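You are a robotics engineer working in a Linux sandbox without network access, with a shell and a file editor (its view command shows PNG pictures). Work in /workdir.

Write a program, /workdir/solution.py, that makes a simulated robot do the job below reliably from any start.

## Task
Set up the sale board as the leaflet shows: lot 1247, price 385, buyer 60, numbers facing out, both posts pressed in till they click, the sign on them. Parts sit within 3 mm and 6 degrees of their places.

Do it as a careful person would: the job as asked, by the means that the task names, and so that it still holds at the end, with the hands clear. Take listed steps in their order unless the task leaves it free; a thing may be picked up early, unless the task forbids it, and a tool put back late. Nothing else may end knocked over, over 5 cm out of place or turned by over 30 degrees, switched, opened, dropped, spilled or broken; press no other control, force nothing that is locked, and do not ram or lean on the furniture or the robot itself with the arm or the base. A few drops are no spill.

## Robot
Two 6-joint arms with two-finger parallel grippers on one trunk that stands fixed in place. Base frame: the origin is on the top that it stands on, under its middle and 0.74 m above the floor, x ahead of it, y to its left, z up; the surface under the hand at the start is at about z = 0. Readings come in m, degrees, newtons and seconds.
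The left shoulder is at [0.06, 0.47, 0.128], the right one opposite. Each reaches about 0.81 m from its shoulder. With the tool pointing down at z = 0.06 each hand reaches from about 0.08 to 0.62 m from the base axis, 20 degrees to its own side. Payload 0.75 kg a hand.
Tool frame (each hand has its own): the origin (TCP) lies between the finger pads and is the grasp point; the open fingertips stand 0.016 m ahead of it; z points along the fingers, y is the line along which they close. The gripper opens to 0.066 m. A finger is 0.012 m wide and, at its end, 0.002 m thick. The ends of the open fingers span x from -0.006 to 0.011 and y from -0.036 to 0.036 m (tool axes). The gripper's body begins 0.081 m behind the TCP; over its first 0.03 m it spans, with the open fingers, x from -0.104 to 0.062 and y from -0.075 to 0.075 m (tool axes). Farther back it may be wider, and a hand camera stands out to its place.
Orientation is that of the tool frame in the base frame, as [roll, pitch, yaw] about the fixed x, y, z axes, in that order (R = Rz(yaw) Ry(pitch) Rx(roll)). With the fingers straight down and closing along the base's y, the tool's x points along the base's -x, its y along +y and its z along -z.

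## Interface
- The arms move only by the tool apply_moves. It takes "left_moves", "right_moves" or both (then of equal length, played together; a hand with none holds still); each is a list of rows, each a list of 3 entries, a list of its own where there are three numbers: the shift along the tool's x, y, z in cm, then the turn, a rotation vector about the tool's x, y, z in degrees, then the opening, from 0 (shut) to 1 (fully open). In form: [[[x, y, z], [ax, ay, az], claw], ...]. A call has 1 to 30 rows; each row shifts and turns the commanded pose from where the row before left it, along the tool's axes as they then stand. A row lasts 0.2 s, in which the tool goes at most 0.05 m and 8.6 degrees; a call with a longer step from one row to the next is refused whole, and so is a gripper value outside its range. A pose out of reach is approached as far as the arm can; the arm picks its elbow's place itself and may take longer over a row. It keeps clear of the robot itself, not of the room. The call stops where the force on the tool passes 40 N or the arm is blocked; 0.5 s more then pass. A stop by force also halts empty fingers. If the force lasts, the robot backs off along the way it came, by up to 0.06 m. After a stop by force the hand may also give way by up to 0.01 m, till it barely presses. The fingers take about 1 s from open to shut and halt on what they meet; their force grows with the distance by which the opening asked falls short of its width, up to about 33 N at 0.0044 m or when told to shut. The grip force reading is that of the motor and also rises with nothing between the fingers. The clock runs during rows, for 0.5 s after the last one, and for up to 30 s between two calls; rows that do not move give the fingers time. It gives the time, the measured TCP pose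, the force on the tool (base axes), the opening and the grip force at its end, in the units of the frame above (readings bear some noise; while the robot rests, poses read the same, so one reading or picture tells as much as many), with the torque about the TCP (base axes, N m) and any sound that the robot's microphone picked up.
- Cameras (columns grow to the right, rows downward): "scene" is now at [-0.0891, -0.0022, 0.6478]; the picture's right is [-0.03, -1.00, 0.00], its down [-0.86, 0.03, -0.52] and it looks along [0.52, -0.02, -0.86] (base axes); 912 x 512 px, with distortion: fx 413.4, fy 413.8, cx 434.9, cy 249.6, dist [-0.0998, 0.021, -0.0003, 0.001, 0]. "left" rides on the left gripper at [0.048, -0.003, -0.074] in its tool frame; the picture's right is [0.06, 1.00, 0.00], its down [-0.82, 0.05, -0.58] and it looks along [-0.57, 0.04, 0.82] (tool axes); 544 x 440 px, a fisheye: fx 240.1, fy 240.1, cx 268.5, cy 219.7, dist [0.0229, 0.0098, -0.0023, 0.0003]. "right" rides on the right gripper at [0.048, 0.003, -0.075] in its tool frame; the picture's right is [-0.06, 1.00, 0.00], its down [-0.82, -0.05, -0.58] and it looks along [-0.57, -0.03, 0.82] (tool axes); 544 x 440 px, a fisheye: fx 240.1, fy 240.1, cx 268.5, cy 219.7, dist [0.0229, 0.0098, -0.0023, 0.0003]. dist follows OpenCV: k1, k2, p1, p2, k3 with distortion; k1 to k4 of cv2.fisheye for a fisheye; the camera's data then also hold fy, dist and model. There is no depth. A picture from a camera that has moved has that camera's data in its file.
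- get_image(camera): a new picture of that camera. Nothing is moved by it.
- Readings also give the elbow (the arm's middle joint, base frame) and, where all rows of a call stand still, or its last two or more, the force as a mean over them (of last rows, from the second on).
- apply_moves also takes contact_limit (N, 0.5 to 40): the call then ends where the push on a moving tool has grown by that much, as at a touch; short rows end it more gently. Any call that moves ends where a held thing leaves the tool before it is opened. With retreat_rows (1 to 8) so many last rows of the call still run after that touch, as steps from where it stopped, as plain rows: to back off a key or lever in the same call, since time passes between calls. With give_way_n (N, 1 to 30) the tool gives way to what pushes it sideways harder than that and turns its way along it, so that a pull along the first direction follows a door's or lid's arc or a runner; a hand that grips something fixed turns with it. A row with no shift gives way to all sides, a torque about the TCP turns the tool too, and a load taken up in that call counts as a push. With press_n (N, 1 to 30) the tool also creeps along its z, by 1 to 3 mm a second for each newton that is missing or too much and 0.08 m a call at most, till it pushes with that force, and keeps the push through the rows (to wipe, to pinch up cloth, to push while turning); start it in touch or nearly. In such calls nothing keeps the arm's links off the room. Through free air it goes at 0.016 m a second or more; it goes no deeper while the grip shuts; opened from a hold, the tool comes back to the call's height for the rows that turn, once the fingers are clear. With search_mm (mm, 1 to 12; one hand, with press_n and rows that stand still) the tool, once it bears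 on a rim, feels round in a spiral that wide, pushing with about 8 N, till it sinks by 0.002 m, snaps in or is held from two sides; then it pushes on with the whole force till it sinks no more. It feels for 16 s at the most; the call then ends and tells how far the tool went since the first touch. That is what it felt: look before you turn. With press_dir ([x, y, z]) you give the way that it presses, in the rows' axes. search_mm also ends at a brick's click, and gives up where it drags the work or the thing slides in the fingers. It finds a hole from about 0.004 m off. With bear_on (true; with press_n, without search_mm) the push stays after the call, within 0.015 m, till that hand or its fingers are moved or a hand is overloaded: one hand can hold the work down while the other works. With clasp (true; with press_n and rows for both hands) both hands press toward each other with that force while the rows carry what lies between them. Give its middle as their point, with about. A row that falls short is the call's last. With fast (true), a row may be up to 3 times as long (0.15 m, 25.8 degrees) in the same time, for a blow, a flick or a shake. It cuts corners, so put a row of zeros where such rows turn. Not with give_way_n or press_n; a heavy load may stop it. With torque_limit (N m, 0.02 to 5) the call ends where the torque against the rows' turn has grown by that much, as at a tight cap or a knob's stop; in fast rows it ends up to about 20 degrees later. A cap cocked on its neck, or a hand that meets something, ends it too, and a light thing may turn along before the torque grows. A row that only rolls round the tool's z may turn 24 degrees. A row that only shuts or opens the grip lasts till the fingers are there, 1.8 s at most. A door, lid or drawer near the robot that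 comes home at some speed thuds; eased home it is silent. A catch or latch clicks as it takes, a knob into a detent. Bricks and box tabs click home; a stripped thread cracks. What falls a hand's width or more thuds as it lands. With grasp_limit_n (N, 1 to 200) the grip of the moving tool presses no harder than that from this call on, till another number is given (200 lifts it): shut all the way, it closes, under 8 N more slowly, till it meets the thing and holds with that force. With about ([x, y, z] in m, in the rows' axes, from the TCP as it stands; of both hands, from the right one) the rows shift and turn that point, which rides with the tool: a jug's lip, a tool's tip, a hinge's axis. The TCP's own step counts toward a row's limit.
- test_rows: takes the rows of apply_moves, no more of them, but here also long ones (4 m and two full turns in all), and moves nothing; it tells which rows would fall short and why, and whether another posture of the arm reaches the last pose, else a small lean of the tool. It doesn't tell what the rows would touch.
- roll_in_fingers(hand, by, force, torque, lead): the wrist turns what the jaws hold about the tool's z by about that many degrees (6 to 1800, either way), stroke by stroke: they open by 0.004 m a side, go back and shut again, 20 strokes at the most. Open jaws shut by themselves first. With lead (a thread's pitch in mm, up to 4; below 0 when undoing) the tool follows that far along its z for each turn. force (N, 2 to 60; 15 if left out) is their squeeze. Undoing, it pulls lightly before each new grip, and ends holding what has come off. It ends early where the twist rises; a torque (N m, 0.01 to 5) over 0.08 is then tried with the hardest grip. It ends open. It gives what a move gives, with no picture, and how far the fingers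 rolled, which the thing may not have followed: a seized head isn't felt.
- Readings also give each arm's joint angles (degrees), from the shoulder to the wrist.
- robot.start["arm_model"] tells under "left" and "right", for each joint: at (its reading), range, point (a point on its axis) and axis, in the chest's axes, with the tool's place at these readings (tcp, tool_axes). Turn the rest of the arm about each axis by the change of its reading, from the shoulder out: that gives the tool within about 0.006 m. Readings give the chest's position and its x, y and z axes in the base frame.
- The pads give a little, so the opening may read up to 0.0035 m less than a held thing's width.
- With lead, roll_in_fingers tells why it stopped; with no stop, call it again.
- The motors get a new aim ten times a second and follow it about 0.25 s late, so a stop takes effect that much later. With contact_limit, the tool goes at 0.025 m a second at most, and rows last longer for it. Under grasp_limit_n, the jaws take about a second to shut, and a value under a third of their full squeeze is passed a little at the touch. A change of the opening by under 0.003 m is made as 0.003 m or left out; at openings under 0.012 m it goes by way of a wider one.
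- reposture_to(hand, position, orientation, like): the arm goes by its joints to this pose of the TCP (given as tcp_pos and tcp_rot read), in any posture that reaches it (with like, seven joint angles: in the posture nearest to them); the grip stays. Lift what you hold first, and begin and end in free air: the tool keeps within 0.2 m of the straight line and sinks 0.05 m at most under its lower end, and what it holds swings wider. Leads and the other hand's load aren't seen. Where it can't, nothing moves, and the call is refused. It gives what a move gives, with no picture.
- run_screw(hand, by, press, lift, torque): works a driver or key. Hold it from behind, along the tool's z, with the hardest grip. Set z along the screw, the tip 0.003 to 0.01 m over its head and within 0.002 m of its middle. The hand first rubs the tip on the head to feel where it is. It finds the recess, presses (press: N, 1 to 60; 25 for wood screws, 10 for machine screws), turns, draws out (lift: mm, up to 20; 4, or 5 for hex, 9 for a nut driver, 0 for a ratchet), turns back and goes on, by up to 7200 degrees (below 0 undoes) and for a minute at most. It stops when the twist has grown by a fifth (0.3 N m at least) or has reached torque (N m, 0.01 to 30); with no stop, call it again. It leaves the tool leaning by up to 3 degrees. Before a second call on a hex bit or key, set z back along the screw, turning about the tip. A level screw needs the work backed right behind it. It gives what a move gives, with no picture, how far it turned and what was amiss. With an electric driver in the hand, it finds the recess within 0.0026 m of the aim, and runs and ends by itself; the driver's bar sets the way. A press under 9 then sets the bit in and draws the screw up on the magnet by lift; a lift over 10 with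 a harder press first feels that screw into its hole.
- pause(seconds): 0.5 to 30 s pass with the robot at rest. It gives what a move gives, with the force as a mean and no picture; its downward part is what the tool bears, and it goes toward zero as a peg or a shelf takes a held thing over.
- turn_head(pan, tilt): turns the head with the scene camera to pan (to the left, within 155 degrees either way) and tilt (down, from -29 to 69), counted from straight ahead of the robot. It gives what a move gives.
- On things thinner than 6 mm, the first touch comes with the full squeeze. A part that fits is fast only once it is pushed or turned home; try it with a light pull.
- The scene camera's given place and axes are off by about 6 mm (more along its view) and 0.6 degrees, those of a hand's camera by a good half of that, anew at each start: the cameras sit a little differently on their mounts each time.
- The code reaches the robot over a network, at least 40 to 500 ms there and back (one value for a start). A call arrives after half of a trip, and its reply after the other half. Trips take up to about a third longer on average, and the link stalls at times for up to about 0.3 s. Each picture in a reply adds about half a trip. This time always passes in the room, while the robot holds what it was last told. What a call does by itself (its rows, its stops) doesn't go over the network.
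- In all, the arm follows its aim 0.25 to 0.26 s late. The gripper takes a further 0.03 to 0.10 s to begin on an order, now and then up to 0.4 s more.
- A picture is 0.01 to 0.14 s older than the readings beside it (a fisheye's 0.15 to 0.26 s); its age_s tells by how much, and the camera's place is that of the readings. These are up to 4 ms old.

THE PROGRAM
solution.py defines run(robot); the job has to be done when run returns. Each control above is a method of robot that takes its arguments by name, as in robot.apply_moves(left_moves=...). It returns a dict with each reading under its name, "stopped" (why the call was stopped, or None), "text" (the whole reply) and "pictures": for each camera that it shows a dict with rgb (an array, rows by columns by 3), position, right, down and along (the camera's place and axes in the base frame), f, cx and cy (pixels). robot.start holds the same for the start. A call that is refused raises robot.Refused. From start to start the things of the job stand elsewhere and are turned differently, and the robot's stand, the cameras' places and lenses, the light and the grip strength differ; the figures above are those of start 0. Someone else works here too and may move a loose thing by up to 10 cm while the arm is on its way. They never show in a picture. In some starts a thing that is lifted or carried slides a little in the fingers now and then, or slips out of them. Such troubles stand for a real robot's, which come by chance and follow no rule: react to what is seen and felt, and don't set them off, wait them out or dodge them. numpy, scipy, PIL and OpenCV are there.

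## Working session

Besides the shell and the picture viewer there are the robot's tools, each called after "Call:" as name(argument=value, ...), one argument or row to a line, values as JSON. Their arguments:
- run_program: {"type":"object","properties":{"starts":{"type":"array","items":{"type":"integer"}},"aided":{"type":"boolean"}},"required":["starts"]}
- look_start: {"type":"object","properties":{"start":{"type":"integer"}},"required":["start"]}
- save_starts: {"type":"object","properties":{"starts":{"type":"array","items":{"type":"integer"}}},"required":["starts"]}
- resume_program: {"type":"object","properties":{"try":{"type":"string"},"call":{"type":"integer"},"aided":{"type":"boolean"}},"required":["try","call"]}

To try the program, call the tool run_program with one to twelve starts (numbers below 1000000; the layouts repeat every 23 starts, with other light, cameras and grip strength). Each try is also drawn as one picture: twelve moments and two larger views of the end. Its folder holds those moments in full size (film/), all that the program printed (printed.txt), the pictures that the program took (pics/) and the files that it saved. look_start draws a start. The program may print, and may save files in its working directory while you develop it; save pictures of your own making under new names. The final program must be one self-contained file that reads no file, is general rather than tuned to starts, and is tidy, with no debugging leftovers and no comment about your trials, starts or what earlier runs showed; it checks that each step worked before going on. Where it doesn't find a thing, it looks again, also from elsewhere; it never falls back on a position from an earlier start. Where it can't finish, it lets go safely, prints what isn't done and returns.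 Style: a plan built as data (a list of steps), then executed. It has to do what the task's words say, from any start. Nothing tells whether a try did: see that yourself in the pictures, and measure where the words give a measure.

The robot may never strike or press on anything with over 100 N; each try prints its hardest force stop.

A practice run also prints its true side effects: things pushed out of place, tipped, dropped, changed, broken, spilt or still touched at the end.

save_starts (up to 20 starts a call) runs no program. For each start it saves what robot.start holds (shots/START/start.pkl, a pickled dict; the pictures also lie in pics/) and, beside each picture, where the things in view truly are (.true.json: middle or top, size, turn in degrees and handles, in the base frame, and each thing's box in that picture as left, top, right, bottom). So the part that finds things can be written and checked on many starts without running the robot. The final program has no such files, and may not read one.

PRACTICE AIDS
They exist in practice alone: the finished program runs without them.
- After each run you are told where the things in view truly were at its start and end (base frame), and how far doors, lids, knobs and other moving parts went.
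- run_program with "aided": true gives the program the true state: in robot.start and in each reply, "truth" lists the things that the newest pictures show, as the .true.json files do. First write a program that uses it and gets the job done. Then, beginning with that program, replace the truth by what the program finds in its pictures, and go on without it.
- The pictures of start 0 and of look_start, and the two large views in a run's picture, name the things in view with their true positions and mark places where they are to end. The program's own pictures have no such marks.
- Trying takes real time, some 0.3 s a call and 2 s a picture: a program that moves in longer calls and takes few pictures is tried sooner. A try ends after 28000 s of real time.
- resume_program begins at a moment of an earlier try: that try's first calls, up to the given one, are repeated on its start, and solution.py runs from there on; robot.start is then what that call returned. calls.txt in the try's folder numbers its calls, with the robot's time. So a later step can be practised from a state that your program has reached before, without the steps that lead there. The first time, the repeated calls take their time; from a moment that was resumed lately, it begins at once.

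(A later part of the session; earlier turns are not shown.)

```bash
cd /workdir; cat src/10_geometry.py; cat src/20_shapes.py
```

```text
"""Sets up the sale board: number blocks into their pockets, two posts pressed home, the sign on top.

One Kalman filter holds the arms' and cameras' errors and the pose of every thing; it is fed by
fitting edge models of the things to the pictures. A planner picks hand, grip and path for each move.
Metres and radians throughout; a pose is a 4 x 4 matrix; a thing's frame has x to its right, y to
its back and z up, with the origin in the middle of its foot.
"""
import itertools
from collections import namedtuple

import cv2
import numpy as np
from scipy.spatial import ConvexHull
from scipy.spatial.transform import Rotation

MM, DEG = 1e-3, np.pi / 180
HANDS = ('left', 'right')
UP = np.array([0., 0., 1.])


class Trouble(Exception):
    """A step went otherwise than planned."""


# ---------------------------------------------------------------- poses

def pose(position=(0, 0, 0), rotation=np.eye(3)):
    position, rotation = np.asarray(position, float), np.asarray(rotation, float)
    T = np.zeros(np.broadcast_shapes(position.shape[:-1], rotation.shape[:-2]) + (4, 4))
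    T[..., :3, :3], T[..., :3, 3], T[..., 3, 3] = rotation, position, 1
    return T


def turn(axis, angle):
    """The pose turned about axis 0, 1 or 2; angle may be an array."""
    i, j = (axis + 1) % 3, (axis + 2) % 3
    T = np.zeros(np.shape(angle) + (4, 4))
    T[..., axis, axis] = T[..., 3, 3] = 1
    T[..., i, i] = T[..., j, j] = np.cos(angle)
    T[..., j, i] = np.sin(angle)
    T[..., i, j] = -T[..., j, i]
    return T


def shift(x=0., y=0., z=0.):
    return pose((x, y, z))


def inv(T):
    R = np.swapaxes(T[..., :3, :3], -1, -2)
    return pose(-(R @ T[..., :3, 3:])[..., 0], R)


def apply(T, points):
    return np.asarray(points) @ np.swapaxes(T[..., :3, :3], -1, -2) + T[..., None, :3, 3]


def twist(d):
    """The pose of a shift and a rotation vector."""
    return pose(d[..., :3], Rotation.from_rotvec(d[..., 3:]).as_matrix())


def untwist(T):
    return np.concatenate([T[..., :3, 3], Rotation.from_matrix(T[..., :3, :3]).as_rotvec()], -1)


def norm(v):
    return np.linalg.norm(v, axis=-1)


def unit(v):
    return v / (norm(v)[..., None] + 1e-12)


# ---------------------------------------------------------------- the arms' kinematics

SHOULDER = {'left': np.array([.06, .47, .128]), 'right': np.array([.06, -.47, .128])}
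ELBOW, FOREARM, HAND_LENGTH = np.array([.0595, 0, .3]), .3, .2
JOINT_LOW = np.array([-150, -95, 34, -120, 14, -170]) * DEG
JOINT_HIGH = np.array([150, 66, 165, 120, 121, 170]) * DEG


def links(hand, q):
    """The frames of the six joints and of the tool at joint angles q."""
    waist = pose(SHOULDER[hand]) @ turn(2, q[..., 0])
    shoulder = waist @ turn(1, q[..., 1])
    elbow = shoulder @ pose(ELBOW) @ turn(1, q[..., 2])
    roll = elbow @ shift(z=FOREARM) @ turn(2, q[..., 3])
    pitch = roll @ turn(1, q[..., 4])
    wrist = pitch @ turn(2, q[..., 5])
    return waist, shoulder, elbow, roll, pitch, wrist, wrist @ shift(z=HAND_LENGTH)


def forward(hand, q):
    return links(hand, q)[-1]


def inverse(hand, T):
    """The joint angles, elbow up, of a tool pose; beyond reach they are those of the stretched arm."""
    w = T[..., :3, 3] - HAND_LENGTH * T[..., :3, 2] - SHOULDER[hand]
    upper, crook = norm(ELBOW), np.arctan2(ELBOW[0], ELBOW[2])
    bend = np.arccos(np.clip((norm(w) ** 2 - upper ** 2 - FOREARM ** 2) / (2 * upper * FOREARM), -1, 1))
    waist = np.arctan2(w[..., 1], w[..., 0])
    shoulder = (np.arctan2(norm(w[..., :2]), w[..., 2]) - crook
                - np.arctan2(FOREARM * np.sin(bend), upper + FOREARM * np.cos(bend)))
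    M = turn(1, -shoulder - bend - crook) @ turn(2, -waist) @ T
    return np.stack([waist, shoulder, bend + crook, np.arctan2(M[..., 1, 2], M[..., 0, 2]),
                     np.arccos(np.clip(M[..., 2, 2], -1, 1)), np.arctan2(M[..., 2, 1], -M[..., 2, 0])], -1)


def leeway(q):
    """How far the joints are from the ends of their working ranges (below 0: outside)."""
    return np.minimum(q - JOINT_LOW, JOINT_HIGH - q).min(-1)


def jacobian(hand, q):
    """The tool's speed and spin (base axes) for each joint's speed."""
    *frames, tool = links(hand, q)
    axes = np.array([F[:3, k] for F, k in zip(frames, (2, 1, 1, 2, 1, 2))])
    return np.hstack([np.cross(axes, [tool[:3, 3] - F[:3, 3] for F in frames]), axes]).T


# ---------------------------------------------------------------- shapes

PAINTS = dict(mat=(108, 140, 118), wood=(190, 145, 100), white=(215, 215, 212), yellow=(215, 180, 60),
              blue=(55, 105, 175), red=(130, 50, 55), brass=(165, 115, 25), pine=(215, 180, 135),
              robot=(45, 45, 45))
PALETTE = np.array(list(PAINTS.values()), float)
MOST_PLANES = 14


def box(x0, x1, y0, y1, z0, z1):
    return np.array(list(itertools.product((x0, x1), (y0, y1), (z0, z1)))) * MM


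def ring(radius, z, x=0, y=0):
    a = np.arange(12) * 30 * DEG
    return np.c_[x + radius * np.cos(a), y + radius * np.sin(a), np.full(12, z)] * MM


def rod(radius, z0, z1, x=0, y=0):
    return np.vstack([ring(radius, z0, x, y), ring(radius, z1, x, y)])


class Shape:
    """Convex solids, each (corners, paint), and the rims of holes in their tops."""

    def __init__(self, solids, rims=()):
        planes, edges = [], []
        for corners, _ in solids:
            hull = ConvexHull(corners)
            faces = np.round(hull.equations, 6) + 0.
            planes.append(np.resize(np.unique(faces, axis=0), (MOST_PLANES, 4)))
            for f, triangle in enumerate(hull.simplices):
                for k, g in enumerate(hull.neighbors[f]):
                    if g > f and faces[f, :3] @ faces[g, :3] < .9999:
                        edges.append([*corners[np.delete(triangle, k)], faces[f, :3], faces[g, :3]])
        for rim in rims:
            edges += [[a, b, UP, UP] for a, b in zip(rim, np.roll(rim, -1, 0))]
        self.edges, self.planes = np.array(edges), np.array(planes)
        self.corners = [corners for corners, _ in solids]
        self.paints = np.array([list(PAINTS).index(paint) for _, paint in solids])
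        self.centres = np.array([corners.mean(0) for corners in self.corners])
        self.radii = np.array([norm(corners - corners.mean(0)).max() for corners in self.corners])
        self.low, self.high = np.vstack(self.corners).min(0), np.vstack(self.corners).max(0)
        self.middle = (self.low + self.high) / 2


def skin(corners, spacing):
    """Points all over a solid whose eight corners are ordered like those of a box."""
    c = corners.reshape(2, 2, 2, 3)
    steps = [np.linspace(0, 1, 1 + int(np.ceil(norm(np.diff(c, axis=k)).max() / spacing))) for k in range(3)]
    u = np.array(list(itertools.product(*steps)))
    u = u[((u == 0) | (u == 1)).any(1)]
    return np.einsum('ni,nj,nk,ijkd->nd', *[np.c_[1 - w, w] for w in u.T], c)


# The board's steps from the top down: paint of the row, front, back, height, line of the pockets, their count (mm).
STEPS = (('white', 12, 100, 98, 32, 4), ('yellow', -44, 12, 60, -24, 3), ('blue', -100, -44, 22, -80, 2))
POCKET_DEPTH, POST_DEPTH, POST_SHOULDER, POST_LENGTH = 14, 25, 77, 95
POCKETS = {paint: [(121 - 48 * k, y, height) for k in reversed(range(count))]
           for paint, _, _, height, y, count in STEPS}
HOLES = [(-120, 84, 98), (120, 84, 98)]

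BOARD = Shape([(box(-155, 155, front, back, 0, height), 'wood') for _, front, back, height, _, _ in STEPS]
              + [(box(-147, -57, y - 6, y + 6, height, height + 34), paint) for paint, _, _, height, y, _ in STEPS],
              [box(x - 20.7, x + 20.7, y - 9.75, y + 9.75, z, z)[[0, 4, 6, 2]]
               for row in POCKETS.values() for x, y, z in row] + [ring(7.4, z, x, y) for x, y, z in HOLES])
BLOCKS = {paint: Shape([(box(-20, 20, -9, 9, 0, 56), paint)]) for paint in POCKETS}
POST = Shape([(rod(7.1, 0, POST_SHOULDER), 'brass'), (rod(4.05, POST_SHOULDER, POST_LENGTH - 1), 'brass')])
HOLDER = Shape([(box(-50, 50, -22, 22, 0, 24), 'pine')])
SIGN = Shape([(box(-140, 140, -9, 9, 0, 50), 'red')])
LEAFLET = Shape([(np.array([[x, y, z] for x in (-210, 210) for y, z in ((-96.5, 0), (38, 265), (96.5, 0))]) * MM,
                  'white')])
POLE_LEAN = turn(1, -12.2 * DEG)
BODY = Shape([(rod(52, 0, 40), 'robot'), (apply(POLE_LEAN, rod(36, 0, 620)), 'robot')]
             + [(corners, 'robot') for y in (-470, 470)
                for corners in (rod(108, 0, 24, 60, y), rod(62, 0, 170, 60, y), box(-140, 0, y - 42, y + 42, 0, 50))])

# A finger's sections along the tool's z: z, then x and y (beyond the half opening) from and to (mm).
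FINGER = ((16, -1.8, 8.1, 0, 2), (-20, -14.5, 15, 3.5, 18.3), (-40, -23, 23, 5.5, 27), (-68, -29, 29, 7, 29))
FINGER_PIECES = [np.array([[s[1 + i], s[3 + j], s[0]] for i in (0, 1) for j in (0, 1) for s in pair]) * MM
                 for pair in zip(FINGER, FINGER[1:])]
HAND_PIECES = [box(-36, 30, -75, 75, -100, -68), box(-104, -55, -26, 26, -130, -83), box(40, 62, -9, 9, -90, -68),
               box(-35, 35, -35, 35, -230, -100)]
FULL_OPENING = .066
PAD = np.array([3., 0, 8]) * MM


def gripper_points():
    """Points on the gripper, the side to which each opens, and the room that each needs."""
    parts = [(skin(corners * (1, side, 1), spacing * MM), side, room * MM) for side in (-1, 1)
             for corners, spacing, room in zip(FINGER_PIECES, (8, 14, 16), (0, 2, 3))]
    parts += [(skin(corners, spacing * MM), 0, room * MM)
              for corners, spacing, room in zip(HAND_PIECES, (17, 18, 12, 26), (4, 5, 3, 10))]
    return (np.vstack([p for p, _, _ in parts]),
            *(np.concatenate([np.full(len(part[0]), part[k]) for part in parts]) for k in (1, 2)))


GRIPPER, GRIPPER_SIDE, GRIPPER_ROOM = gripper_points()


class Solids:
    """The solids of several bodies, each (shape, pose), in the base frame."""

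    def __init__(self, bodies):
        self.planes = np.vstack([shape.planes @ inv(T) for shape, T in bodies])
        self.centres = np.vstack([apply(T, shape.centres) for shape, T in bodies])
        self.radii = np.concatenate([shape.radii for shape, _ in bodies])
        self.paints = np.concatenate([shape.paints for shape, _ in bodies])
        self.owners = np.concatenate([[k] * len(shape.paints) for k, (shape, _) in enumerate(bodies)])

    def distance(self, points, within=.05):
        """Each point's distance to the nearest solid, up to `within` (below 0: inside it)."""
        flat = points.reshape(-1, 3)
        nearest = np.full(len(flat), within)
        gaps = norm(self.centres - np.clip(self.centres, flat.min(0), flat.max(0))) - self.radii
        for k in np.flatnonzero(gaps < within):
            close = np.flatnonzero(((flat - self.centres[k]) ** 2).sum(1) < (self.radii[k] + within) ** 2)
            heights = self.planes[k, :, :3] @ flat[close].T + self.planes[k, :, 3:]
            nearest[close] = np.minimum(nearest[close], heights.max(0))
        return nearest.reshape(points.shape[:-1])

    def cast(self, origin, rays):
        """For each ray: how far it goes, the body that it meets (-1: none) and the colour seen there."""
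        depth, owner = np.full(len(rays), np.inf), np.full(len(rays), -1)
        colour = np.tile(PALETTE[0], (len(rays), 1))
        toward = self.centres - origin
        passes = rays @ toward.T > np.sqrt(np.maximum(norm(toward) ** 2 - self.radii ** 2, 0)) - (
            norm(toward) < self.radii)
        for k in np.flatnonzero(passes.any(0)):
            i, planes = np.flatnonzero(passes[:, k]), self.planes[k]
            slope = rays[i] @ planes[:, :3].T + 1e-12
            t = -(planes[:, :3] @ origin + planes[:, 3]) / slope
            entries = np.where(slope < 0, t, -np.inf)
            enter, leave = entries.max(1), np.where(slope < 0, np.inf, t).min(1)
            hit = (0 < enter) & (enter < leave) & (enter < depth[i])
            light = .62 + .38 * np.clip(planes[entries[hit].argmax(1), 2], -.5, 1)
            depth[i[hit]], owner[i[hit]] = enter[hit], self.owners[k]
            colour[i[hit]] = np.outer(light, PALETTE[self.paints[k]])
        return depth, owner, colour
```

```bash
cd /workdir; cat dev/fitlib.py; cat dev/vis.py; cat dev/kin.py; cat dev/feas.py
```

```text
import numpy as np, cv2, pickle
from scipy.spatial import ConvexHull
from scipy.spatial.transform import Rotation
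from vis import *
PAINT=dict(mat=(108,140,118),wood=(190,145,100),white=(225,225,225),yellow=(230,195,70),blue=(60,110,180),red=(140,55,60),brass=(170,120,30),pine=(215,180,135),robot=(45,45,45))
def pose(p=(0,0,0),R=np.eye(3)):
    T=np.eye(4); T[:3,:3]=R; T[:3,3]=p; return T
def inv(T): return pose(-T[:3,:3].T@T[:3,3],T[:3,:3].T)
def app(T,P): return np.asarray(P)@T[:3,:3].T+T[:3,3]
def twist(d): return pose(d[:3],Rotation.from_rotvec(d[3:6]).as_matrix())
def untwist(T): return np.r_[T[:3,3],Rotation.from_matrix(T[:3,:3]).as_rotvec()]
def unit(v): return v/(np.linalg.norm(v,axis=-1,keepdims=True)+1e-12)
def box(x0,x1,y0,y1,z0,z1): return np.array([[x,y,z] for x in(x0,x1) for y in(y0,y1) for z in(z0,z1)])
def ring(x,y,z,r,n=16):
    a=np.arange(n)*2*np.pi/n; return np.c_[x+r*np.cos(a),y+r*np.sin(a),np.full(n,z)]
class Shape:
    def __init__(s,solids,rims=()):
        s.V=np.vstack([v for v,_ in solids]+list(rims)); s.solids=[]; E=[]; base=0
        for v,paint in solids:
            h=ConvexHull(v); eq=np.round(h.equations,7)+0.
            planes=np.unique(eq,axis=0); s.solids.append((planes,paint))
            for f,tri in enumerate(h.simplices):
                for k,g in enumerate(h.neighbors[f]):
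                    if g>f and eq[f,:3]@eq[g,:3]<.9999:
                        i,j=np.delete(tri,k); E.append([base+i,base+j,*eq[f,:3],*eq[g,:3],0])
            base+=len(v)
        for v in rims:
            for k in range(len(v)): E.append([base+k,base+(k+1)%len(v),0,0,1,0,0,1,1])
            base+=len(v)
        E=np.array(E); s.I=E[:,0].astype(int); s.J=E[:,1].astype(int); s.N1=E[:,2:5]; s.N2=E[:,5:8]; s.rim=E[:,8]>0
def cast(o,D,bodies):
    n=len(D); depth=np.full(n,np.inf); col=np.tile(np.array(PAINT['mat'],float),(n,1)); who=np.full(n,-1); pid=np.zeros(n,int)
    for b,(sh,T) in enumerate(bodies):
        ol=app(inv(T),o); Dl=D@T[:3,:3]
        for planes,paint in sh.solids:
            den=Dl@planes[:,:3].T; t=-(planes[:,:3]@ol+planes[:,3])/np.where(np.abs(den)<1e-9,1e-9,den)
            tin=np.where(den<0,t,-np.inf); f=tin.argmax(1); t0=tin.max(1); t1=np.where(den>=0,t,np.inf).min(1)
            m=(t0<t1)&(t0>0)&(t0<depth)
            up=(planes[f[m],:3]@T[2,:3])
            depth[m]=t0[m]; who[m]=b; col[m]=np.outer(.62+.38*np.clip(up,-.5,1),PAINT[paint]); pid[m]=list(PAINT).index(paint)
    return depth,who,col,pid
def samples(cam,bodies,step=4.,side=2.):
    sh,T=bodies[0]; o=app(inv(T),cam.p); A,B=sh.V[sh.I],sh.V[sh.J]; v=o-A
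    f1,f2=(sh.N1*v).sum(1)>0,(sh.N2*v).sum(1)>0
    use=(f1^f2)|(f1&f2&(sh.rim|((sh.N1*sh.N2).sum(1)<.8)))
    px=np.linalg.norm(np.cross(unit(v),unit(o-B)),axis=1)*cam.f[0]
    cnt=np.where(use,np.maximum(np.round(px/step),1),0).astype(int)
    e=np.repeat(np.arange(len(A)),cnt); t=(np.arange(len(e))-np.repeat(np.cumsum(cnt)-cnt,cnt)+.5)/cnt[e]
    X=A[e]+(B-A)[e]*t[:,None]; W=app(T,X); ray=W-cam.p; dist=np.linalg.norm(ray,axis=1); ray/=dist[:,None]
    tan=unit((B-A)[e]@T[:3,:3].T); n3=unit(np.cross(ray,tan))
    uv=cam.proj(W); tu=unit(cam.proj(W+tan*1e-4)-uv); nu=np.c_[-tu[:,1],tu[:,0]]
    nu*=np.sign(((cam.proj(W+n3*1e-4)-uv)*nu).sum(1))[:,None]
    D=np.vstack([ray,unit(ray+n3*side/cam.f[0]),unit(ray-n3*side/cam.f[0])])
    depth,who,col,pid=[a.reshape(3,len(e),*a.shape[1:]) for a in cast(cam.p,D,bodies)]
    hidden=(depth[0]<dist-.0015)|(((who[1:]>0)&(depth[1:]<dist)).any(0))
    a,b=col[1].copy(),col[2].copy(); rim=sh.rim[e]
    inward=(np.cross(T[:3,2],tan)*n3).sum(1)>0
    hidden|=rim&(depth[1:]<dist-.012).any(0)
    a[rim]=np.outer(np.where(inward[rim],.6,1),PAINT['wood']); b[rim]=np.outer(np.where(inward[rim],1,.6),PAINT['wood'])
    g=unit(unit(a)+unit(b)); d=a-b; lum=(d*g).sum(1)[:,None]*g; chroma=(unit(a)-unit(b))*150
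    w=unit(lum*.4+chroma*1.5)
    h,wd=cam.rgb.shape[:2]
    keep=~hidden&(np.linalg.norm(d,axis=1)>25)&(uv>4).all(1)&(uv<[wd-5,h-5]).all(1)&((ray@cam.R[:,2])>(.45 if cam.fish else .2))
    return dict(e=e[keep],t=t[keep],X=X[keep],uv=uv[keep],n=nu[keep],w=w[keep],rim=rim[keep])
def measure(cam,S,reach):
    if not hasattr(cam,'soft'): cam.soft=cv2.GaussianBlur(cam.rgb.astype(np.float32),(0,0),.7)
    d=np.arange(-reach-1,reach+1.01,.5); n=S['n']; tu=np.c_[-n[:,1],n[:,0]]
    P=0
    for a in(-1.3,0,1.3):
        q=((S['uv']+a*tu)[:,None]+d[None,:,None]*n[:,None]).astype(np.float32)
        P=P+cv2.remap(cam.soft,q[...,0],q[...,1],cv2.INTER_LINEAR,borderMode=cv2.BORDER_REPLICATE)/3
    G=P[:,2:]-P[:,:-2]; g=(G*S['w'][:,None]).sum(2); d=d[1:-1]
    peak=(g[:,1:-1]>=g[:,:-2])&(g[:,1:-1]>g[:,2:])
    sc=np.where(peak,np.minimum(g[:,1:-1],25)*np.exp(-.5*(d[1:-1]/(reach*.8))**2),0)
    k=sc.argmax(1)+1; r=np.arange(len(k)); y0,y1,y2=g[r,k-1],g[r,k],g[r,k+1]
    off=d[k]+.25*np.clip((y0-y2)/np.minimum(y0-2*y1+y2,-1e-6),-1,1)
    wt=np.clip((y1-2)/10,0,1)*(sc.max(1)>0)
    return S['uv']+off[:,None]*n,wt
def refine(cam,bodies,sig,reaches=(8,5,3,2,2),scale=None):
    """pose of bodies[0] free, prior sig about start"""
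    sh,T0=bodies[0]; d=np.zeros(6); sig=np.array(sig)
    for reach in reaches:
        S=samples(cam,[(sh,T0@twist(d))]+bodies[1:]); 
        if len(S['X'])<10: return T0,0,None
        q,wt=measure(cam,S,reach)
        res=lambda d:((cam.proj(app(T0@twist(d),S['X']))-q)*S['n']).sum(1)
        r=res(d); J=np.stack([(res(d+1e-5*x)-r)/1e-5 for x in np.eye(6)],1); dd=np.zeros(6); c=max(.6,reach*.3)
        for it in range(6):
            W=wt/(1+((r+J@dd)/c)**2)**2
            H=(J.T*W)@J+np.diag(1/sig**2); dd=-np.linalg.solve(H,(J.T*W)@r+d/sig**2)
        d=d+dd
    r=res(d); S.update(q=q,wt=wt,r=r)
    return T0@twist(d),np.mean((wt>.15)&(np.abs(r)<1)),S
def grads(cam,s):
    im=cv2.GaussianBlur(cam.rgb.astype(np.float32),(0,0),s)
    return np.dstack([cv2.Sobel(im,-1,1,0),cv2.Sobel(im,-1,0,1)])*(s/8)
def score(G,S,uv):
    h,w=G.shape[:2]; i=np.clip(np.round(uv[...,1]).astype(int),0,h-1); j=np.clip(np.round(uv[...,0]).astype(int),0,w-1)
    k=np.c_[S['w']*S['n'][:,:1],S['w']*S['n'][:,1:]].astype(np.float32)
    return np.tanh((G[i,j]*k).sum(-1)/12).mean(-1)
G0=dict(y1=-.044,y2=.012,h0=.02,h1=.058,h2=.096,px=.125,pitch=.05,pw=.021,pd=.01,py0=-.08,py1=-.024,py2=.032,lx0=-.149,lx1=-.057,ly0=-.085,ly1=-.029,ly2=.027,lt=.011,lh=.036,hx=.12,hy=.083,hr=.0075,W=.155,D=.1)
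def board_parts(g):
    Y=[-g['D'],g['y1'],g['y2'],g['D']]; sol=[];rims=[]
    for r,paint in enumerate(('blue','yellow','white')):
        H=g[f'h{r}']; y=g[f'py{r}']
        sol+=[(box(-g['W'],g['W'],Y[r],Y[r+1],0,H),'wood'),(box(g['lx0'],g['lx1'],g[f'ly{r}'],g[f'ly{r}']+g['lt'],H,H+g['lh']),paint)]
        for j in range(r+2):
            x=g['px']-g['pitch']*j; a,b=g['pw'],g['pd']
            rims.append(np.array([[x-a,y-b,H],[x+a,y-b,H],[x+a,y+b,H],[x-a,y+b,H]]))
    rims+=[ring(s*g['hx'],g['hy'],g['h2'],g['hr'],12) for s in(-1,1)]
    return sol,rims
def show(cam,S,k=2):
    im=cv2.resize(cam.rgb[:,:,::-1],None,fx=k,fy=k,interpolation=cv2.INTER_CUBIC)
    if S is not None:
        for uv,n,r,w in zip(S['uv'],S['n'],S.get('r',0*S['t']),S.get('wt',0*S['t']+1)):
            cv2.circle(im,tuple(np.round(((uv+.5)*k-.5)*16).astype(int)),14,(0,255,0) if abs(r)<1 and w>.15 else (0,0,255),-1,cv2.LINE_AA,4)
    return im
import numpy as np, cv2, pickle
from kin import *
class Cam:
    def __init__(s,pic):
        s.rgb=pic['rgb']; s.p=np.array(pic['position'],float)
        R=np.array([pic['right'],pic['down'],pic['along']]).T; u,_,v=np.linalg.svd(R); s.R=u@v
        s.f=np.array([pic['f'],pic['fy']]); s.c=np.array([pic['cx'],pic['cy']]); s.k=np.array(pic['dist']); s.fish=pic['model']=='fisheye'
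    def lens(s,P):
        if s.fish:
            r=np.hypot(P[...,0],P[...,1])+1e-12; t=np.arctan2(r,P[...,2]); t2=t*t
            d=t*(1+t2*(s.k[0]+t2*(s.k[1]+t2*(s.k[2]+t2*s.k[3]))))
            return P[...,:2]*(d/r)[...,None]*s.f+s.c
        x,y=P[...,0]/P[...,2],P[...,1]/P[...,2]; r2=x*x+y*y; k=s.k
        g=1+r2*(k[0]+r2*(k[1]+r2*k[4]))
        return np.stack([x*g+2*k[2]*x*y+k[3]*(r2+2*x*x),y*g+k[2]*(r2+2*y*y)+2*k[3]*x*y],-1)*s.f+s.c
    def proj(s,P): return s.lens((np.asarray(P)-s.p)@s.R)
def draw(im,uv,col,k,off=(0,0)):
    q=((uv-off+.5)*k-.5)*16
    cv2.polylines(im,[np.round(q).astype(np.int32)],False,col,1,cv2.LINE_AA,4)
def line(a,b,n=12): return np.linspace(a,b,n)
import numpy as np, pickle
from scipy.spatial.transform import Rotation as Rot
def rpy(r): return Rot.from_euler('xyz',r,degrees=True).as_matrix()
def rv(v): return Rot.from_rotvec(v).as_matrix()
def fk_model(m,q):
    p=np.array(m['tcp']); R=np.array(m['tool_axes']).T
    for j in range(6,-1,-1):
        a=np.array(m['axis'][j]); 
        if not a.any(): continue
        a=a/np.linalg.norm(a); c=np.array(m['point'][j])
        Q=rv(a*np.radians(q[j]-m['at'][j])); p=c+Q@(p-c); R=Q@R
    return p,R
if __name__=='__main__':
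    np.set_printoptions(precision=4,suppress=True)
    for i in (0,1,5,11):
        s=pickle.load(open(f'shots/{i}/start.pkl','rb'))
        for h in ('left','right'):
            m=s['arm_model'][h]
            p,R=fk_model(m,[0]*7)
            print(i,h,p,R.ravel(), s['chest position'])
            pts=[];ax=[]
            for j in range(7):
                c=np.array(m['point'][j]);a=np.array(m['axis'][j])
                for k in range(j-1,-1,-1):
                    ak=np.array(m['axis'][k])
                    if not ak.any(): continue
                    Q=rv(ak/np.linalg.norm(ak)*np.radians(-m['at'][k])); c=np.array(m['point'][k])+Q@(c-np.array(m['point'][k])); a=Q@a
                if i==0: print('   ',j,c,a)
    L=pickle.load(open('runs/004_start0/log.pkl','rb')); s=pickle.load(open(f'shots/0/start.pkl','rb'))
    for tag,h,p,R,r in L:
        if p is None: continue
        pp,RR=fk_model(s['arm_model'][h],r[h+'_joint angles'])
        print(tag,(pp+[0,0,.128]-r[h+'_tcp_pos'])*1000,Rot.from_matrix(RR@rpy(r[h+'_tcp_rot']).T).as_rotvec(degrees=True), r[h+'_joint angles'])
def Rz(a): c,s=np.cos(a),np.sin(a); return np.array([[c,-s,0],[s,c,0],[0,0,1.]])
def Ry(a): c,s=np.cos(a),np.sin(a); return np.array([[c,0,s],[0,1.,0],[-s,0,c]])
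def Rx(a): c,s=np.cos(a),np.sin(a); return np.array([[1.,0,0],[0,c,-s],[0,s,c]])
SH={'left':np.array([.06,.47,.128]),'right':np.array([.06,-.47,.128])}
LU=np.hypot(.0595,.3); AU=np.arctan2(.0595,.3)
LO=np.radians([-175,-104,2,-175,-105,-175]); HI=np.radians([175,70,178,175,126,175])
def ik(h,p,R):
    w=np.array(p)-0.2*R[:,2]-SH[h]
    q0=np.arctan2(w[1],w[0]); r=np.hypot(w[0],w[1]); d=np.linalg.norm(w)
    c=(d*d-LU*LU-.09)/(2*LU*.3)
    if abs(c)>1: return None
    e=np.arccos(c)
    q1=np.arctan2(r,w[2])-np.arctan2(.3*np.sin(e),LU+.3*np.cos(e))-AU
    q2=e+AU
    M=(Rz(q0)@Ry(q1+q2)).T@R
    q4=np.arccos(np.clip(M[2,2],-1,1)); q3=np.arctan2(M[1,2],M[0,2]); q5=np.arctan2(M[2,1],-M[2,0])
    return np.array([q0,q1,q2,q3,q4,q5])
def fk(h,q):
    R1=Rz(q[0])@Ry(q[1]); e=SH[h]+R1@[.0595,0,.3]; R2=R1@Ry(q[2]); w=e+.3*R2[:,2]
    R=R2@Rz(q[3])@Ry(q[4])@Rz(q[5]); return w+.2*R[:,2],R
def down(yaw,pitch=0): return Rz(np.radians(yaw))@np.diag([-1.,1,-1])@Ry(np.radians(pitch))
def ok(h,p,R,m=np.radians(3)):
    q=ik(h,p,R); return q is not None and (q>LO+m).all() and (q<HI-m).all() and q[2]>np.radians(22)
def truth(i):
    import json
    th={}
    for c in ['scene','left','right']:
        for t in json.load(open(f'/workdir/shots/{i}/pics/000_{c}.true.json'))['things']:
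            th[t['name']+('' if t['name']!='brass post' else str(t['centre']))]=t
    return th
import sys,time
exec(open('/workdir/src/10_geometry.py').read()); exec(open('/workdir/src/20_shapes.py').read())
from kin import truth
print(len(GRIPPER))
NAMES=dict(one='white',two='white',four='white',seven='white',three='yellow',eight='yellow',five='yellow',six='blue',zero='blue',nine='yellow')
def layout(i):
    t=truth(i); W={}
    P=lambda a,z=0:shift(*a['centre'][:2],z)@turn(2,a['yaw']*DEG)
    t.setdefault('leaflet',dict(centre=[.59,-.37],yaw=-90)); t.setdefault('figure nine block',dict(centre=[.305,.273],yaw=-90))
    W['board']=(BOARD,P(t['stepped board'])); W['sign']=(SIGN,P(t['red sign'])); W['leaflet']=(LEAFLET,P(t['leaflet']))
    ps=[v for k,v in t.items() if 'brass' in k]
    for k,p in enumerate(ps): W['post%d'%k]=(POST,P(p,.004))
    W['holder']=(HOLDER,P(dict(centre=np.mean([p['centre'] for p in ps],0),yaw=ps[0]['yaw'])))
    for n,c in NAMES.items(): W[n]=(BLOCKS[c],P(t[f'figure {n} block']))
    W['body']=(BODY,np.eye(4)); return W
DOWN=turn(1,np.pi)
def grasps(kind):
    out=[]
    tilts=np.arange(-70,71,10)
    if kind=='block': A=[((0,0,.045),0,0)]; yaws=(0,180)
    if kind=='sign': A=[((x,0,.034),0,abs(x)*500) for x in(0,-.025,.025,-.05,.05)]; yaws=(0,180)
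    if kind=='post': A=[((0,0,.062),0,0)]; yaws=range(0,360,30)
    if kind=='pin': A=[((0,0,.086),0,0)]; yaws=range(0,360,30)
    for a,_,c in A:
        for y in yaws:
            for t in tilts: out.append((pose(a)@turn(2,y*DEG)@turn(1,t*DEG)@DOWN@pose(-PAD),abs(t)+c,t,a[0]))
    return out
def feasible(W,name,T,G,width,lift,hands=HANDS):
    S=Solids([v for k,v in W.items() if k!=name]); out={}
    Ts=T@np.array([g[0] for g in G]); pts=GRIPPER+np.outer(GRIPPER_SIDE*(width/2+.005),[0,1,0])
    ok={h:(leeway(inverse(h,Ts))>0)&(leeway(inverse(h,shift(z=lift)@Ts))>0) for h in hands}
    for k in np.flatnonzero(np.any(list(ok.values()),0)):
        p=apply(Ts[k],pts); c=(np.minimum(S.distance(p),p[:,2])-GRIPPER_ROOM).min()
        if c>.002:
            for h in hands:
                if ok[h][k]: out[h[0],k]=G[k][1]
    return out
def study(W,verbose=True):
    W=dict(W); B=W['board'][1]; txt=[]; worst=0
    seats=[(n,B@shift(x*MM,y*MM,(z-14)*MM),'block',.018,.04) for n,(x,y,z) in zip(NAMES,sum(POCKETS.values(),[]))]
    seats+=[('post%d'%k,B@shift(x*MM,y*MM,.073),'post',.014,.04) for k,(x,y,z) in enumerate(HOLES)]+[('sign',B@shift(0,.084,.15),'sign',.018,.03)]
    for n,T,kind,w,lift in seats:
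        G=grasps(kind); a=feasible(W,n,W[n][1],G,w,.04); b=feasible(W,n,T,G,w,lift)
        if kind=='post': both=[(max(a[i],b[j]),i[0]) for i in a for j in b if i[0]==j[0] and G[i[1]][2]==G[j[1]][2]]
        else: both=[(a[k],k[0]) for k in a if k in b]
        f=lambda d:'%s%d'%min(((k[0],v) for k,v in d.items()),key=lambda e:e[1]) if d else 'XXX'
        txt.append(('%s%d'%min(both)[::-1] if both and min(both)[0]<=max(30,min(a.values()),min(b.values())) else f(a)+'>'+f(b)).ljust(8))
        W[n]=(W[n][0],T)
    return ' '.join(txt)
if __name__=='__main__':
    for i in range(23):
        W=layout(i); B=W['board'][1]; t=time.time()
        print('%2d (%.2f,%5.2f,%4.0f)'%(i,B[0,3],B[1,3],np.degrees(np.arctan2(B[1,0],B[0,0]))),study(W))
    print(time.time()-t)
```

View /workdir/start0/pics/000_scene.png

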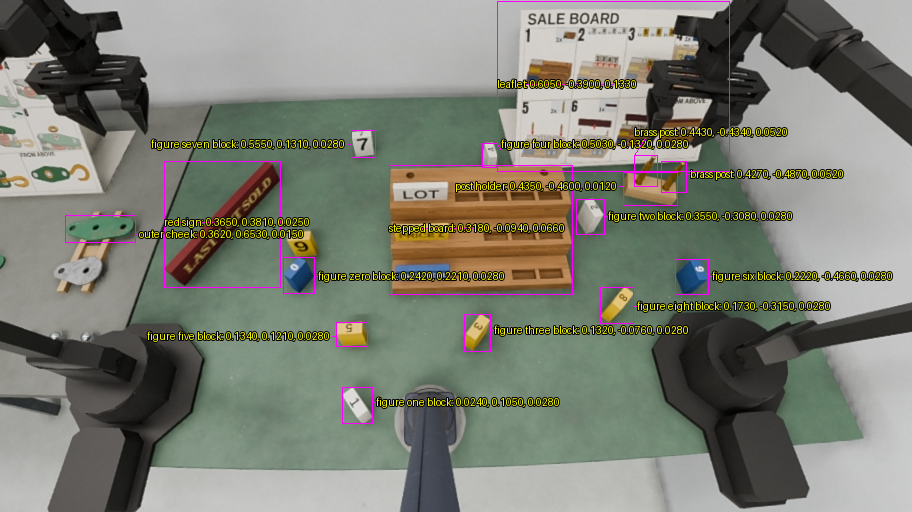

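```bash
cd /workdir; cat dev/probe_base.py; cat dev/t4.py; cat dev/tile.py; python -c "
import pickle
s=pickle.load(open('shots/0/start.pkl','rb'))
for k,v in s.items():
    if k=='pictures':
        for c,p in v.items(): print(c,{a:(b if a!='rgb' else b.shape) for a,b in p.items()})
    elif k=='arm_model': print(k,'...')
    else: print(k,repr(v)[:600])
"; cat shots/0/pics/000_scene.true.json | head -c 2500
```

```text
import numpy as np, pickle, time
from scipy.spatial.transform import Rotation as Rot
def rpy(r): return Rot.from_euler('xyz',r,degrees=True).as_matrix()
def rv(v): return Rot.from_rotvec(v).as_matrix()
def Rz(a): c,s=np.cos(a),np.sin(a); return np.array([[c,-s,0],[s,c,0],[0,0,1.]])
def Ry(a): c,s=np.cos(a),np.sin(a); return np.array([[c,0,s],[0,1.,0],[-s,0,c]])
def Rx(a): c,s=np.cos(a),np.sin(a); return np.array([[1.,0,0],[0,c,-s],[0,s,c]])
SH={'left':np.array([.06,.47,.128]),'right':np.array([.06,-.47,.128])}
LU=np.hypot(.0595,.3); AU=np.arctan2(.0595,.3)
LO=np.radians([-175,-104,2,-175,-105,-175]); HI=np.radians([175,70,178,175,126,175])
def ik(h,p,R):
    w=np.array(p)-0.2*R[:,2]-SH[h]
    q0=np.arctan2(w[1],w[0]); r=np.hypot(w[0],w[1]); d=np.linalg.norm(w)
    c=(d*d-LU*LU-.09)/(2*LU*.3)
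    if abs(c)>1: return None
    e=np.arccos(c)
    q1=np.arctan2(r,w[2])-np.arctan2(.3*np.sin(e),LU+.3*np.cos(e))-AU
    q2=e+AU
    M=(Rz(q0)@Ry(q1+q2)).T@R
    q4=np.arccos(np.clip(M[2,2],-1,1)); q3=np.arctan2(M[1,2],M[0,2]); q5=np.arctan2(M[2,1],-M[2,0])
    return np.array([q0,q1,q2,q3,q4,q5])
def fk(h,q):
    R1=Rz(q[0])@Ry(q[1]); e=SH[h]+R1@[.0595,0,.3]; R2=R1@Ry(q[2]); w=e+.3*R2[:,2]
    R=R2@Rz(q[3])@Ry(q[4])@Rz(q[5]); return w+.2*R[:,2],R
def down(yaw,pitch=0): return Rz(np.radians(yaw))@np.diag([-1.,1,-1])@Ry(np.radians(pitch))
def ok(h,p,R,m=np.radians(3)):
    q=ik(h,p,R); return q is not None and (q>LO+m).all() and (q<HI-m).all() and q[2]>np.radians(22)
LOG=[]
class P:
    def __init__(s,robot):
        s.robot=robot; st=robot.start; s.last=st
        s.cmd={h:[np.array(st[h+'_tcp_pos']),rpy(st[h+'_tcp_rot']),1.0] for h in('left','right')}
        LOG.append(('start',None,None,None,st))
    def path(s,h,pts,claw=None,tag='',still=0,**kw):
        p0,R0,c0=s.cmd[h]; claw=c0 if claw is None else claw
        rows=[]
        for p,R in pts:
            rows.append([list(R0.T@(p-p0)*100),list(Rot.from_matrix(R0.T@R).as_rotvec(degrees=True)),claw]); p0,R0=p,R
        rows+=[[[0,0,0],[0,0,0],claw]]*still
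        for k in range(0,len(rows),30):
            r=s.robot.apply_moves(**{h+'_moves':rows[k:k+30]},**kw)
        s.cmd[h]=[p0,R0,claw]; s.last=r
        e=np.array(r[h+'_tcp_pos'])-p0
        er=Rot.from_matrix(rpy(r[h+'_tcp_rot'])@R0.T).as_rotvec(degrees=True)
        print(tag,h,'t',r['t'],'cmd',np.round(p0,4),'err mm',np.round(e*1000,1),'rot',np.round(er,1),'F',r[h+'_wrist_force'],'w',r[h+'_gripper_width'],r[h+'_grasp_force'],r['stopped'],r.get('sound',''))
        LOG.append((tag,h,p0,R0,r))
        return r
    def go(s,h,p,R,claw=None,step=0.035,**kw):
        p0,R0,c0=s.cmd[h]; p=np.array(p,float)
        v=Rot.from_matrix(R0.T@R).as_rotvec(degrees=True)
        n=int(max(1,np.ceil(np.linalg.norm(p-p0)/step),np.ceil(np.linalg.norm(v)/8)))
        return s.path(h,[(p0+(p-p0)*k/n,R0@Rot.from_rotvec(v*k/n,degrees=True).as_matrix()) for k in range(1,n+1)],claw,**kw)
    def goj(s,h,p,R,claw=None,**kw):
        p0,R0,c0=s.cmd[h]; qa=ik(h,p0,R0); qb=ik(h,p,R)
        for n in range(1,200):
            pts=[fk(h,qa+(qb-qa)*k/n) for k in range(n+1)]
            if all(np.linalg.norm(a[0]-b[0])<.045 and Rot.from_matrix(a[1].T@b[1]).magnitude()<np.radians(8.3) for a,b in zip(pts,pts[1:])): break
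        return s.path(h,pts[1:],claw,**kw)
    def pic(s,c,tag=''):
        r=s.robot.get_image(camera=c); LOG.append(('pic'+tag,c,None,s.last,r)); return r
    def save(s): pickle.dump(LOG,open('log.pkl','wb'))
from fitlib import *
from scipy.optimize import least_squares
np.set_printoptions(precision=2,suppress=True,linewidth=200)
V=pickle.load(open('views2.pkl','rb'))
g=dict(G0); g.update(h0=.022,h1=.06,h2=.098,px=.121,pitch=.048,pw=.0207,pd=.00975,lx0=-.147,ly0=-.086,ly1=-.03,ly2=.026,lt=.012,lh=.034,hy=.084,hr=.0073)
BO=Shape(*board_parts(g))
for v in V:
    cam=Cam(v['pic']); Tb=inv(v['T'])@v['Tc']; cam.p=Tb[:3,3]; cam.R=Tb[:3,:3]
    T1,qual,S=refine(cam,[(BO,np.eye(4))],[.02,.02,.02,.1,.1,.1],reaches=(3,2,2)); v['Tc']=v['T']@inv(T1)@Tb
pickle.dump(V,open('views3.pkl','wb'))
def torques(h,q):
    R0=Rz(q[0]);R1=R0@Ry(q[1]); s=SH[h]; e=s+R1@[.0595,0,.3]; R2=R1@Ry(q[2]); w=e+.3*R2[:,2]; R3=R2@Rz(q[3]); R=R3@Ry(q[4])
    ms=[(.8,(s+e)/2+.2*(e-s)),(.8,(e+w)/2),(.9,w+.09*R[:,2])]
    out=[]
    for c,a,k in((s,R0[:,1],0),(e,R0[:,1],1),(w,R2[:,2],2),(w,R3[:,1],2)):
        out.append(sum(np.cross(p-c,[0,0,-9.8*m])@a for m,p in ms[k:]))
    return np.array([0,*out,0])
for run in('005_start2','005_start1'):
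  for h in('right','left'):
    vs=[v for v in V if v['run']==run and v['h']==h]
    for v in vs:
        c=Cam(v['pic']); l=v['last']; Tt=pose(l[h+'_tcp_pos'],rpy(l[h+'_tcp_rot'])); v['M']=inv(Tt)@pose(c.p,c.R)
    M=twist(np.median([untwist(v['M']) for v in vs],0))
    for v in vs:
        c=Cam(v['pic']); Tt=pose(c.p,c.R)@inv(M); v['q']=ik(h,Tt[:3,3],Tt[:3,:3]); v['tau']=torques(h,v['q'])
    for mode in range(3):
        def res(x):
            out=[]
            for v in vs:
                q=v['q']+x[:6]+(mode>0)*x[15:21]*v['tau']+(mode>1)*x[21:27]*np.tanh(v['tau']/.1)
                T=pose(*fk(h,q))@M@twist(x[6:12]); Tc=pose([x[12],x[13],0],Rz(x[14]))@v['Tc']
                D=pose([0,0,.12]); d=untwist(inv(T@D)@Tc@D); out.append(d/np.r_[[.001]*3,[.004]*3])
            return np.r_[np.ravel(out),x[:6]/.05,x[6:9]/.004,x[9:12]/.01,x[12:15]/[.0005,.0005,.005],x[15:21]/.02,x[21:]/.01]
        s=least_squares(res,np.zeros(27),loss='soft_l1'); r=res(s.x)[:6*len(vs)].reshape(-1,6)*np.r_[[1]*3,[.229]*3]
        print(run,h,mode,'rms',r.std(0),'off',np.degrees(s.x[:6]),'mount',s.x[6:9]*1000,np.degrees(s.x[9:12]),'k',np.degrees(s.x[16:20]),np.degrees(s.x[22:26]))
  print(untwist(M))
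import sys,cv2,numpy as np
def tile(ims,cols=3):
    h=max(i.shape[0] for i in ims); w=max(i.shape[1] for i in ims)
    ims=[cv2.copyMakeBorder(i,0,h-i.shape[0],0,w-i.shape[1],0) for i in ims]
    while len(ims)%cols: ims.append(ims[0]*0)
    return np.vstack([np.hstack(ims[k:k+cols]) for k in range(0,len(ims),cols)])
if __name__=='__main__':
    ims=[]
    for f in sys.argv[2:]:
        i=cv2.imread(f); cv2.putText(i,f.split('/')[-1],(4,16),0,.55,(0,0,255),1); ims.append(i)
    cv2.imwrite('/workdir/dev/v.png',tile(ims,int(sys.argv[1])))
stopped None
text 't: 0.0\nleft_tcp_pos: [0.3954, 0.4696, 0.2413]\nleft_tcp_rot: [179.9, -0.9, 180.0]\nleft_wrist_force: [0.0, -0.5, 0.1]\nleft_moment: [0.03, 0.03, 0.0]\nleft_gripper_width: 0.066\nleft_grasp_force: 0.1\nleft_joint angles: [0.2, -3.9, 0.0, 92.1, -0.1, 92.8, 0.1]\nleft_elbow: [0.099, 0.47, 0.431]\nright_tcp_pos: [0.3448, -0.3678, 0.2465]\nright_tcp_rot: [-179.8, -0.6, -179.9]\nright_wrist_force: [0.3, -0.4, -0.4]\nright_moment: [-0.01, 0.01, 0.02]\nright_gripper_width: 0.066\nright_grasp_force: 0.1\nright_joint angles: [19.7, -10.3, 0.0, 98.0, 0.0, 93.0, 19.6]\nright_elbow: [0.065, -0.4679, 0.43
t 0.0
left_tcp_pos [0.3954, 0.4696, 0.2413]
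left_tcp_rot [179.9, -0.9, 180.0]
left_wrist_force [0.0, -0.5, 0.1]
left_moment [0.03, 0.03, 0.0]
left_gripper_width 0.066
left_grasp_force 0.1
left_joint angles [0.2, -3.9, 0.0, 92.1, -0.1, 92.8, 0.1]
left_elbow [0.099, 0.47, 0.431]
right_tcp_pos [0.3448, -0.3678, 0.2465]
right_tcp_rot [-179.8, -0.6, -179.9]
right_wrist_force [0.3, -0.4, -0.4]
right_moment [-0.01, 0.01, 0.02]
right_gripper_width 0.066
right_grasp_force 0.1
right_joint angles [19.7, -10.3, 0.0, 98.0, 0.0, 93.0, 19.6]
right_elbow [0.065, -0.4679, 0.4341]
chest position [0.0, 0.0001, 0.128]
chest axes [[1.0, 0.0004, 0.0], [-0.0004, 1.0, 0.0], [0.0, 0.0, 1.0]]
head pan, tilt [-1.8, 58.9]
scene {'position': array([-0.0891, -0.0022,  0.6478]), 'right': array([-0.0312, -0.9995,  0.    ]), 'down': array([-0.8562,  0.0268, -0.516 ]), 'along': array([ 0.5157, -0.0161, -0.8566]), 'f': 413.4, 'cx': 434.9, 'cy': 249.6, 'fy': 413.8, 'dist': array([-0.0998,  0.021 , -0.0003,  0.001 ,  0.    ]), 'model': 'radial', 'age_s': 0.038, 'rgb': (512, 912, 3)}
right {'position': array([ 0.298 , -0.3651,  0.3219]), 'right': array([ 0.0576,  0.9984, -0.0039]), 'down': array([ 0.8225, -0.0452,  0.5669]), 'along': array([ 0.5658, -0.0358, -0.8237]), 'f': 240.1, 'cx': 268.5, 'cy': 219.7, 'fy': 240.1, 'dist': array([ 0.0229,  0.0098, -0.0023,  0.0003]), 'model': 'fisheye', 'age_s': 0.258, 'rgb': (440, 544, 3)}
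left {'position': array([0.3486, 0.4668, 0.3168]), 'right': array([-0.0604,  0.9982,  0.0037]), 'down': array([0.8253, 0.0479, 0.5626]), 'along': array([ 0.5613,  0.0371, -0.8268]), 'f': 240.1, 'cx': 268.5, 'cy': 219.7, 'fy': 240.1, 'dist': array([ 0.0229,  0.0098, -0.0023,  0.0003]), 'model': 'fisheye', 'age_s': 0.239, 'rgb': (440, 544, 3)}
arm_model ...
{"time_s": 0.0, "things": [{"name": "stepped board", "centre": [0.318, -0.094, 0.066], "size": [0.31, 0.2, 0.132], "yaw": -90.0, "tilt": 0, "foot_top_z": [0.0, 0.132], "box": [389, 165, 572, 294]}, {"name": "figure three block", "centre": [0.132, -0.076, 0.028], "size": [0.04, 0.018, 0.056], "yaw": 142.0, "tilt": 0, "foot_top_z": [0.0, 0.056], "box": [464, 314, 490, 351]}, {"name": "figure one block", "centre": [0.024, 0.105, 0.028], "size": [0.04, 0.018, 0.056], "yaw": -144.0, "tilt": 0, "foot_top_z": [0.0, 0.056], "box": [342, 387, 372, 423]}, {"name": "figure zero block", "centre": [0.242, 0.221, 0.028], "size": [0.04, 0.018, 0.056], "yaw": 148.0, "tilt": 0, "foot_top_z": [0.0, 0.056], "box": [283, 257, 314, 293]}, {"name": "figure seven block", "centre": [0.555, 0.131, 0.028], "size": [0.04, 0.018, 0.056], "yaw": -82.0, "tilt": 0, "foot_top_z": [0.0, 0.056], "box": [351, 130, 375, 157]}, {"name": "figure five block", "centre": [0.134, 0.121, 0.028], "size": [0.04, 0.018, 0.056], "yaw": 92.0, "tilt": 0, "foot_top_z": [0.0, 0.056], "box": [336, 322, 367, 346]}, {"name": "figure four block", "centre": [0.503, -0.132, 0.028], "size": [0.04, 0.018, 0.056], "yaw": 8.0, "tilt": 0, "foot_top_z": [0.0, 0.056], "box": [482, 143, 497, 167]}, {"name": "figure six block", "centre": [0.222, -0.466, 0.028], "size": [0.04, 0.018, 0.056], "yaw": 2.0, "tilt": 0, "foot_top_z": [0.0, 0.056], "box": [675, 259, 708, 294]}, {"name": "figure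 eight block", "centre": [0.173, -0.315, 0.028], "size": [0.04, 0.018, 0.056], "yaw": 134.0, "tilt": 0, "foot_top_z": [0.0, 0.056], "box": [600, 287, 633, 323]}, {"name": "figure two block", "centre": [0.355, -0.308, 0.028], "size": [0.04, 0.018, 0.056], "yaw": 17.0, "tilt": 0, "foot_top_z": [0.0, 0.056], "box": [576, 199, 604, 234]}, {"name": "red sign", "centre": [0.365, 0.381, 0.025], "size": [0.28, 0.018, 0.05], "yaw": 151.0, "tilt": 0, "foot_top_z": [0.0, 0.05], "box": [164, 161, 280, 287]}, {"name": "brass post", "centre": [0.443, -0.434, 0.052], "size": [0.014, 0.014, 0.095], "yaw": -106.0, "tilt": 0, "foot_top_z": [0.004, 0.099], "box": [634, 155, 657, 186]}, {"name": "brass post", "centre": [0.427, -0.487, 0.052], "size": [0.014, 0.014, 0.095], "yaw": -106.0, "tilt": 0, "foot_top_z": [0.004, 0.099], "box": [661, 161, 686, 192]}, {"name": "post holder", "centre": [0.435, -0.46, 0.012], "size": [0.1, 0.044, 0.024], "yaw": -106.0, "tilt": 0, "foot_top_z": [0.0, 0.024], "box": [623, 172, 677, 205]}, {"name": "outer cheek", "centre": [
```

```bash
cd /workdir; ls runs/007_start1/pics runs/008_start1/pics runs/009_start1/pics; python dev/tile.py 3 $(ls runs/007_start1/pics/*.png | grep -v scene | head -9)
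```

```text
runs/007_start1/pics:
000_left.json
000_left.png
000_right.json
000_right.png
000_scene.json
000_scene.png
008_right.json
008_right.png
011_right.json
011_right.png
013_right.json
013_right.png
016_right.json
016_right.png
020_left.json
020_left.png
021_right.json
021_right.png
023_left.json
023_left.png
024_right.json
024_right.png
027_left.json
027_left.png
028_right.json
028_right.png
040_right.json
040_right.png
042_right.json
042_right.png
045_right.json
045_right.png
047_right.json
047_right.png

runs/008_start1/pics:
000_left.json
000_left.png
000_right.json
000_right.png
000_scene.json
000_scene.png
007_left.json
007_left.png
011_left.json
011_left.png
013_left.json
013_left.png
016_left.json
016_left.png
017_scene.json
017_scene.png
019_left.json
019_left.png
022_right.json
022_right.png
024_right.json
024_right.png
026_right.json
026_right.png
045_right.json
045_right.png
046_scene.json
046_scene.png
049_scene.json
049_scene.png
052_right.json
052_right.png
053_right.json
053_right.png
057_right.json
057_right.png
058_right.json
058_right.png
060_right.json
060_right.png
063_right.json
063_right.png
065_right.json
065_right.png
068_right.json
068_right.png
070_right.json
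070_right.png
074_right.json
074_right.png
082_right.json
082_right.png
083_scene.json
083_scene.png

runs/009_start1/pics:
081_right.json
081_right.png
083_right.json
083_right.png
088_right.json
088_right.png
092_right.json
092_right.png
097_right.json
097_right.png
098_right.json
098_right.png
103_right.json
103_right.png
111_right.json
111_right.png
112_scene.json
112_scene.png
115_right.json
115_right.png
116_right.json
116_right.png
119_right.json
119_right.png
122_right.json
122_right.png
124_scene.json
124_scene.png
136_scene.json
136_scene.png
```

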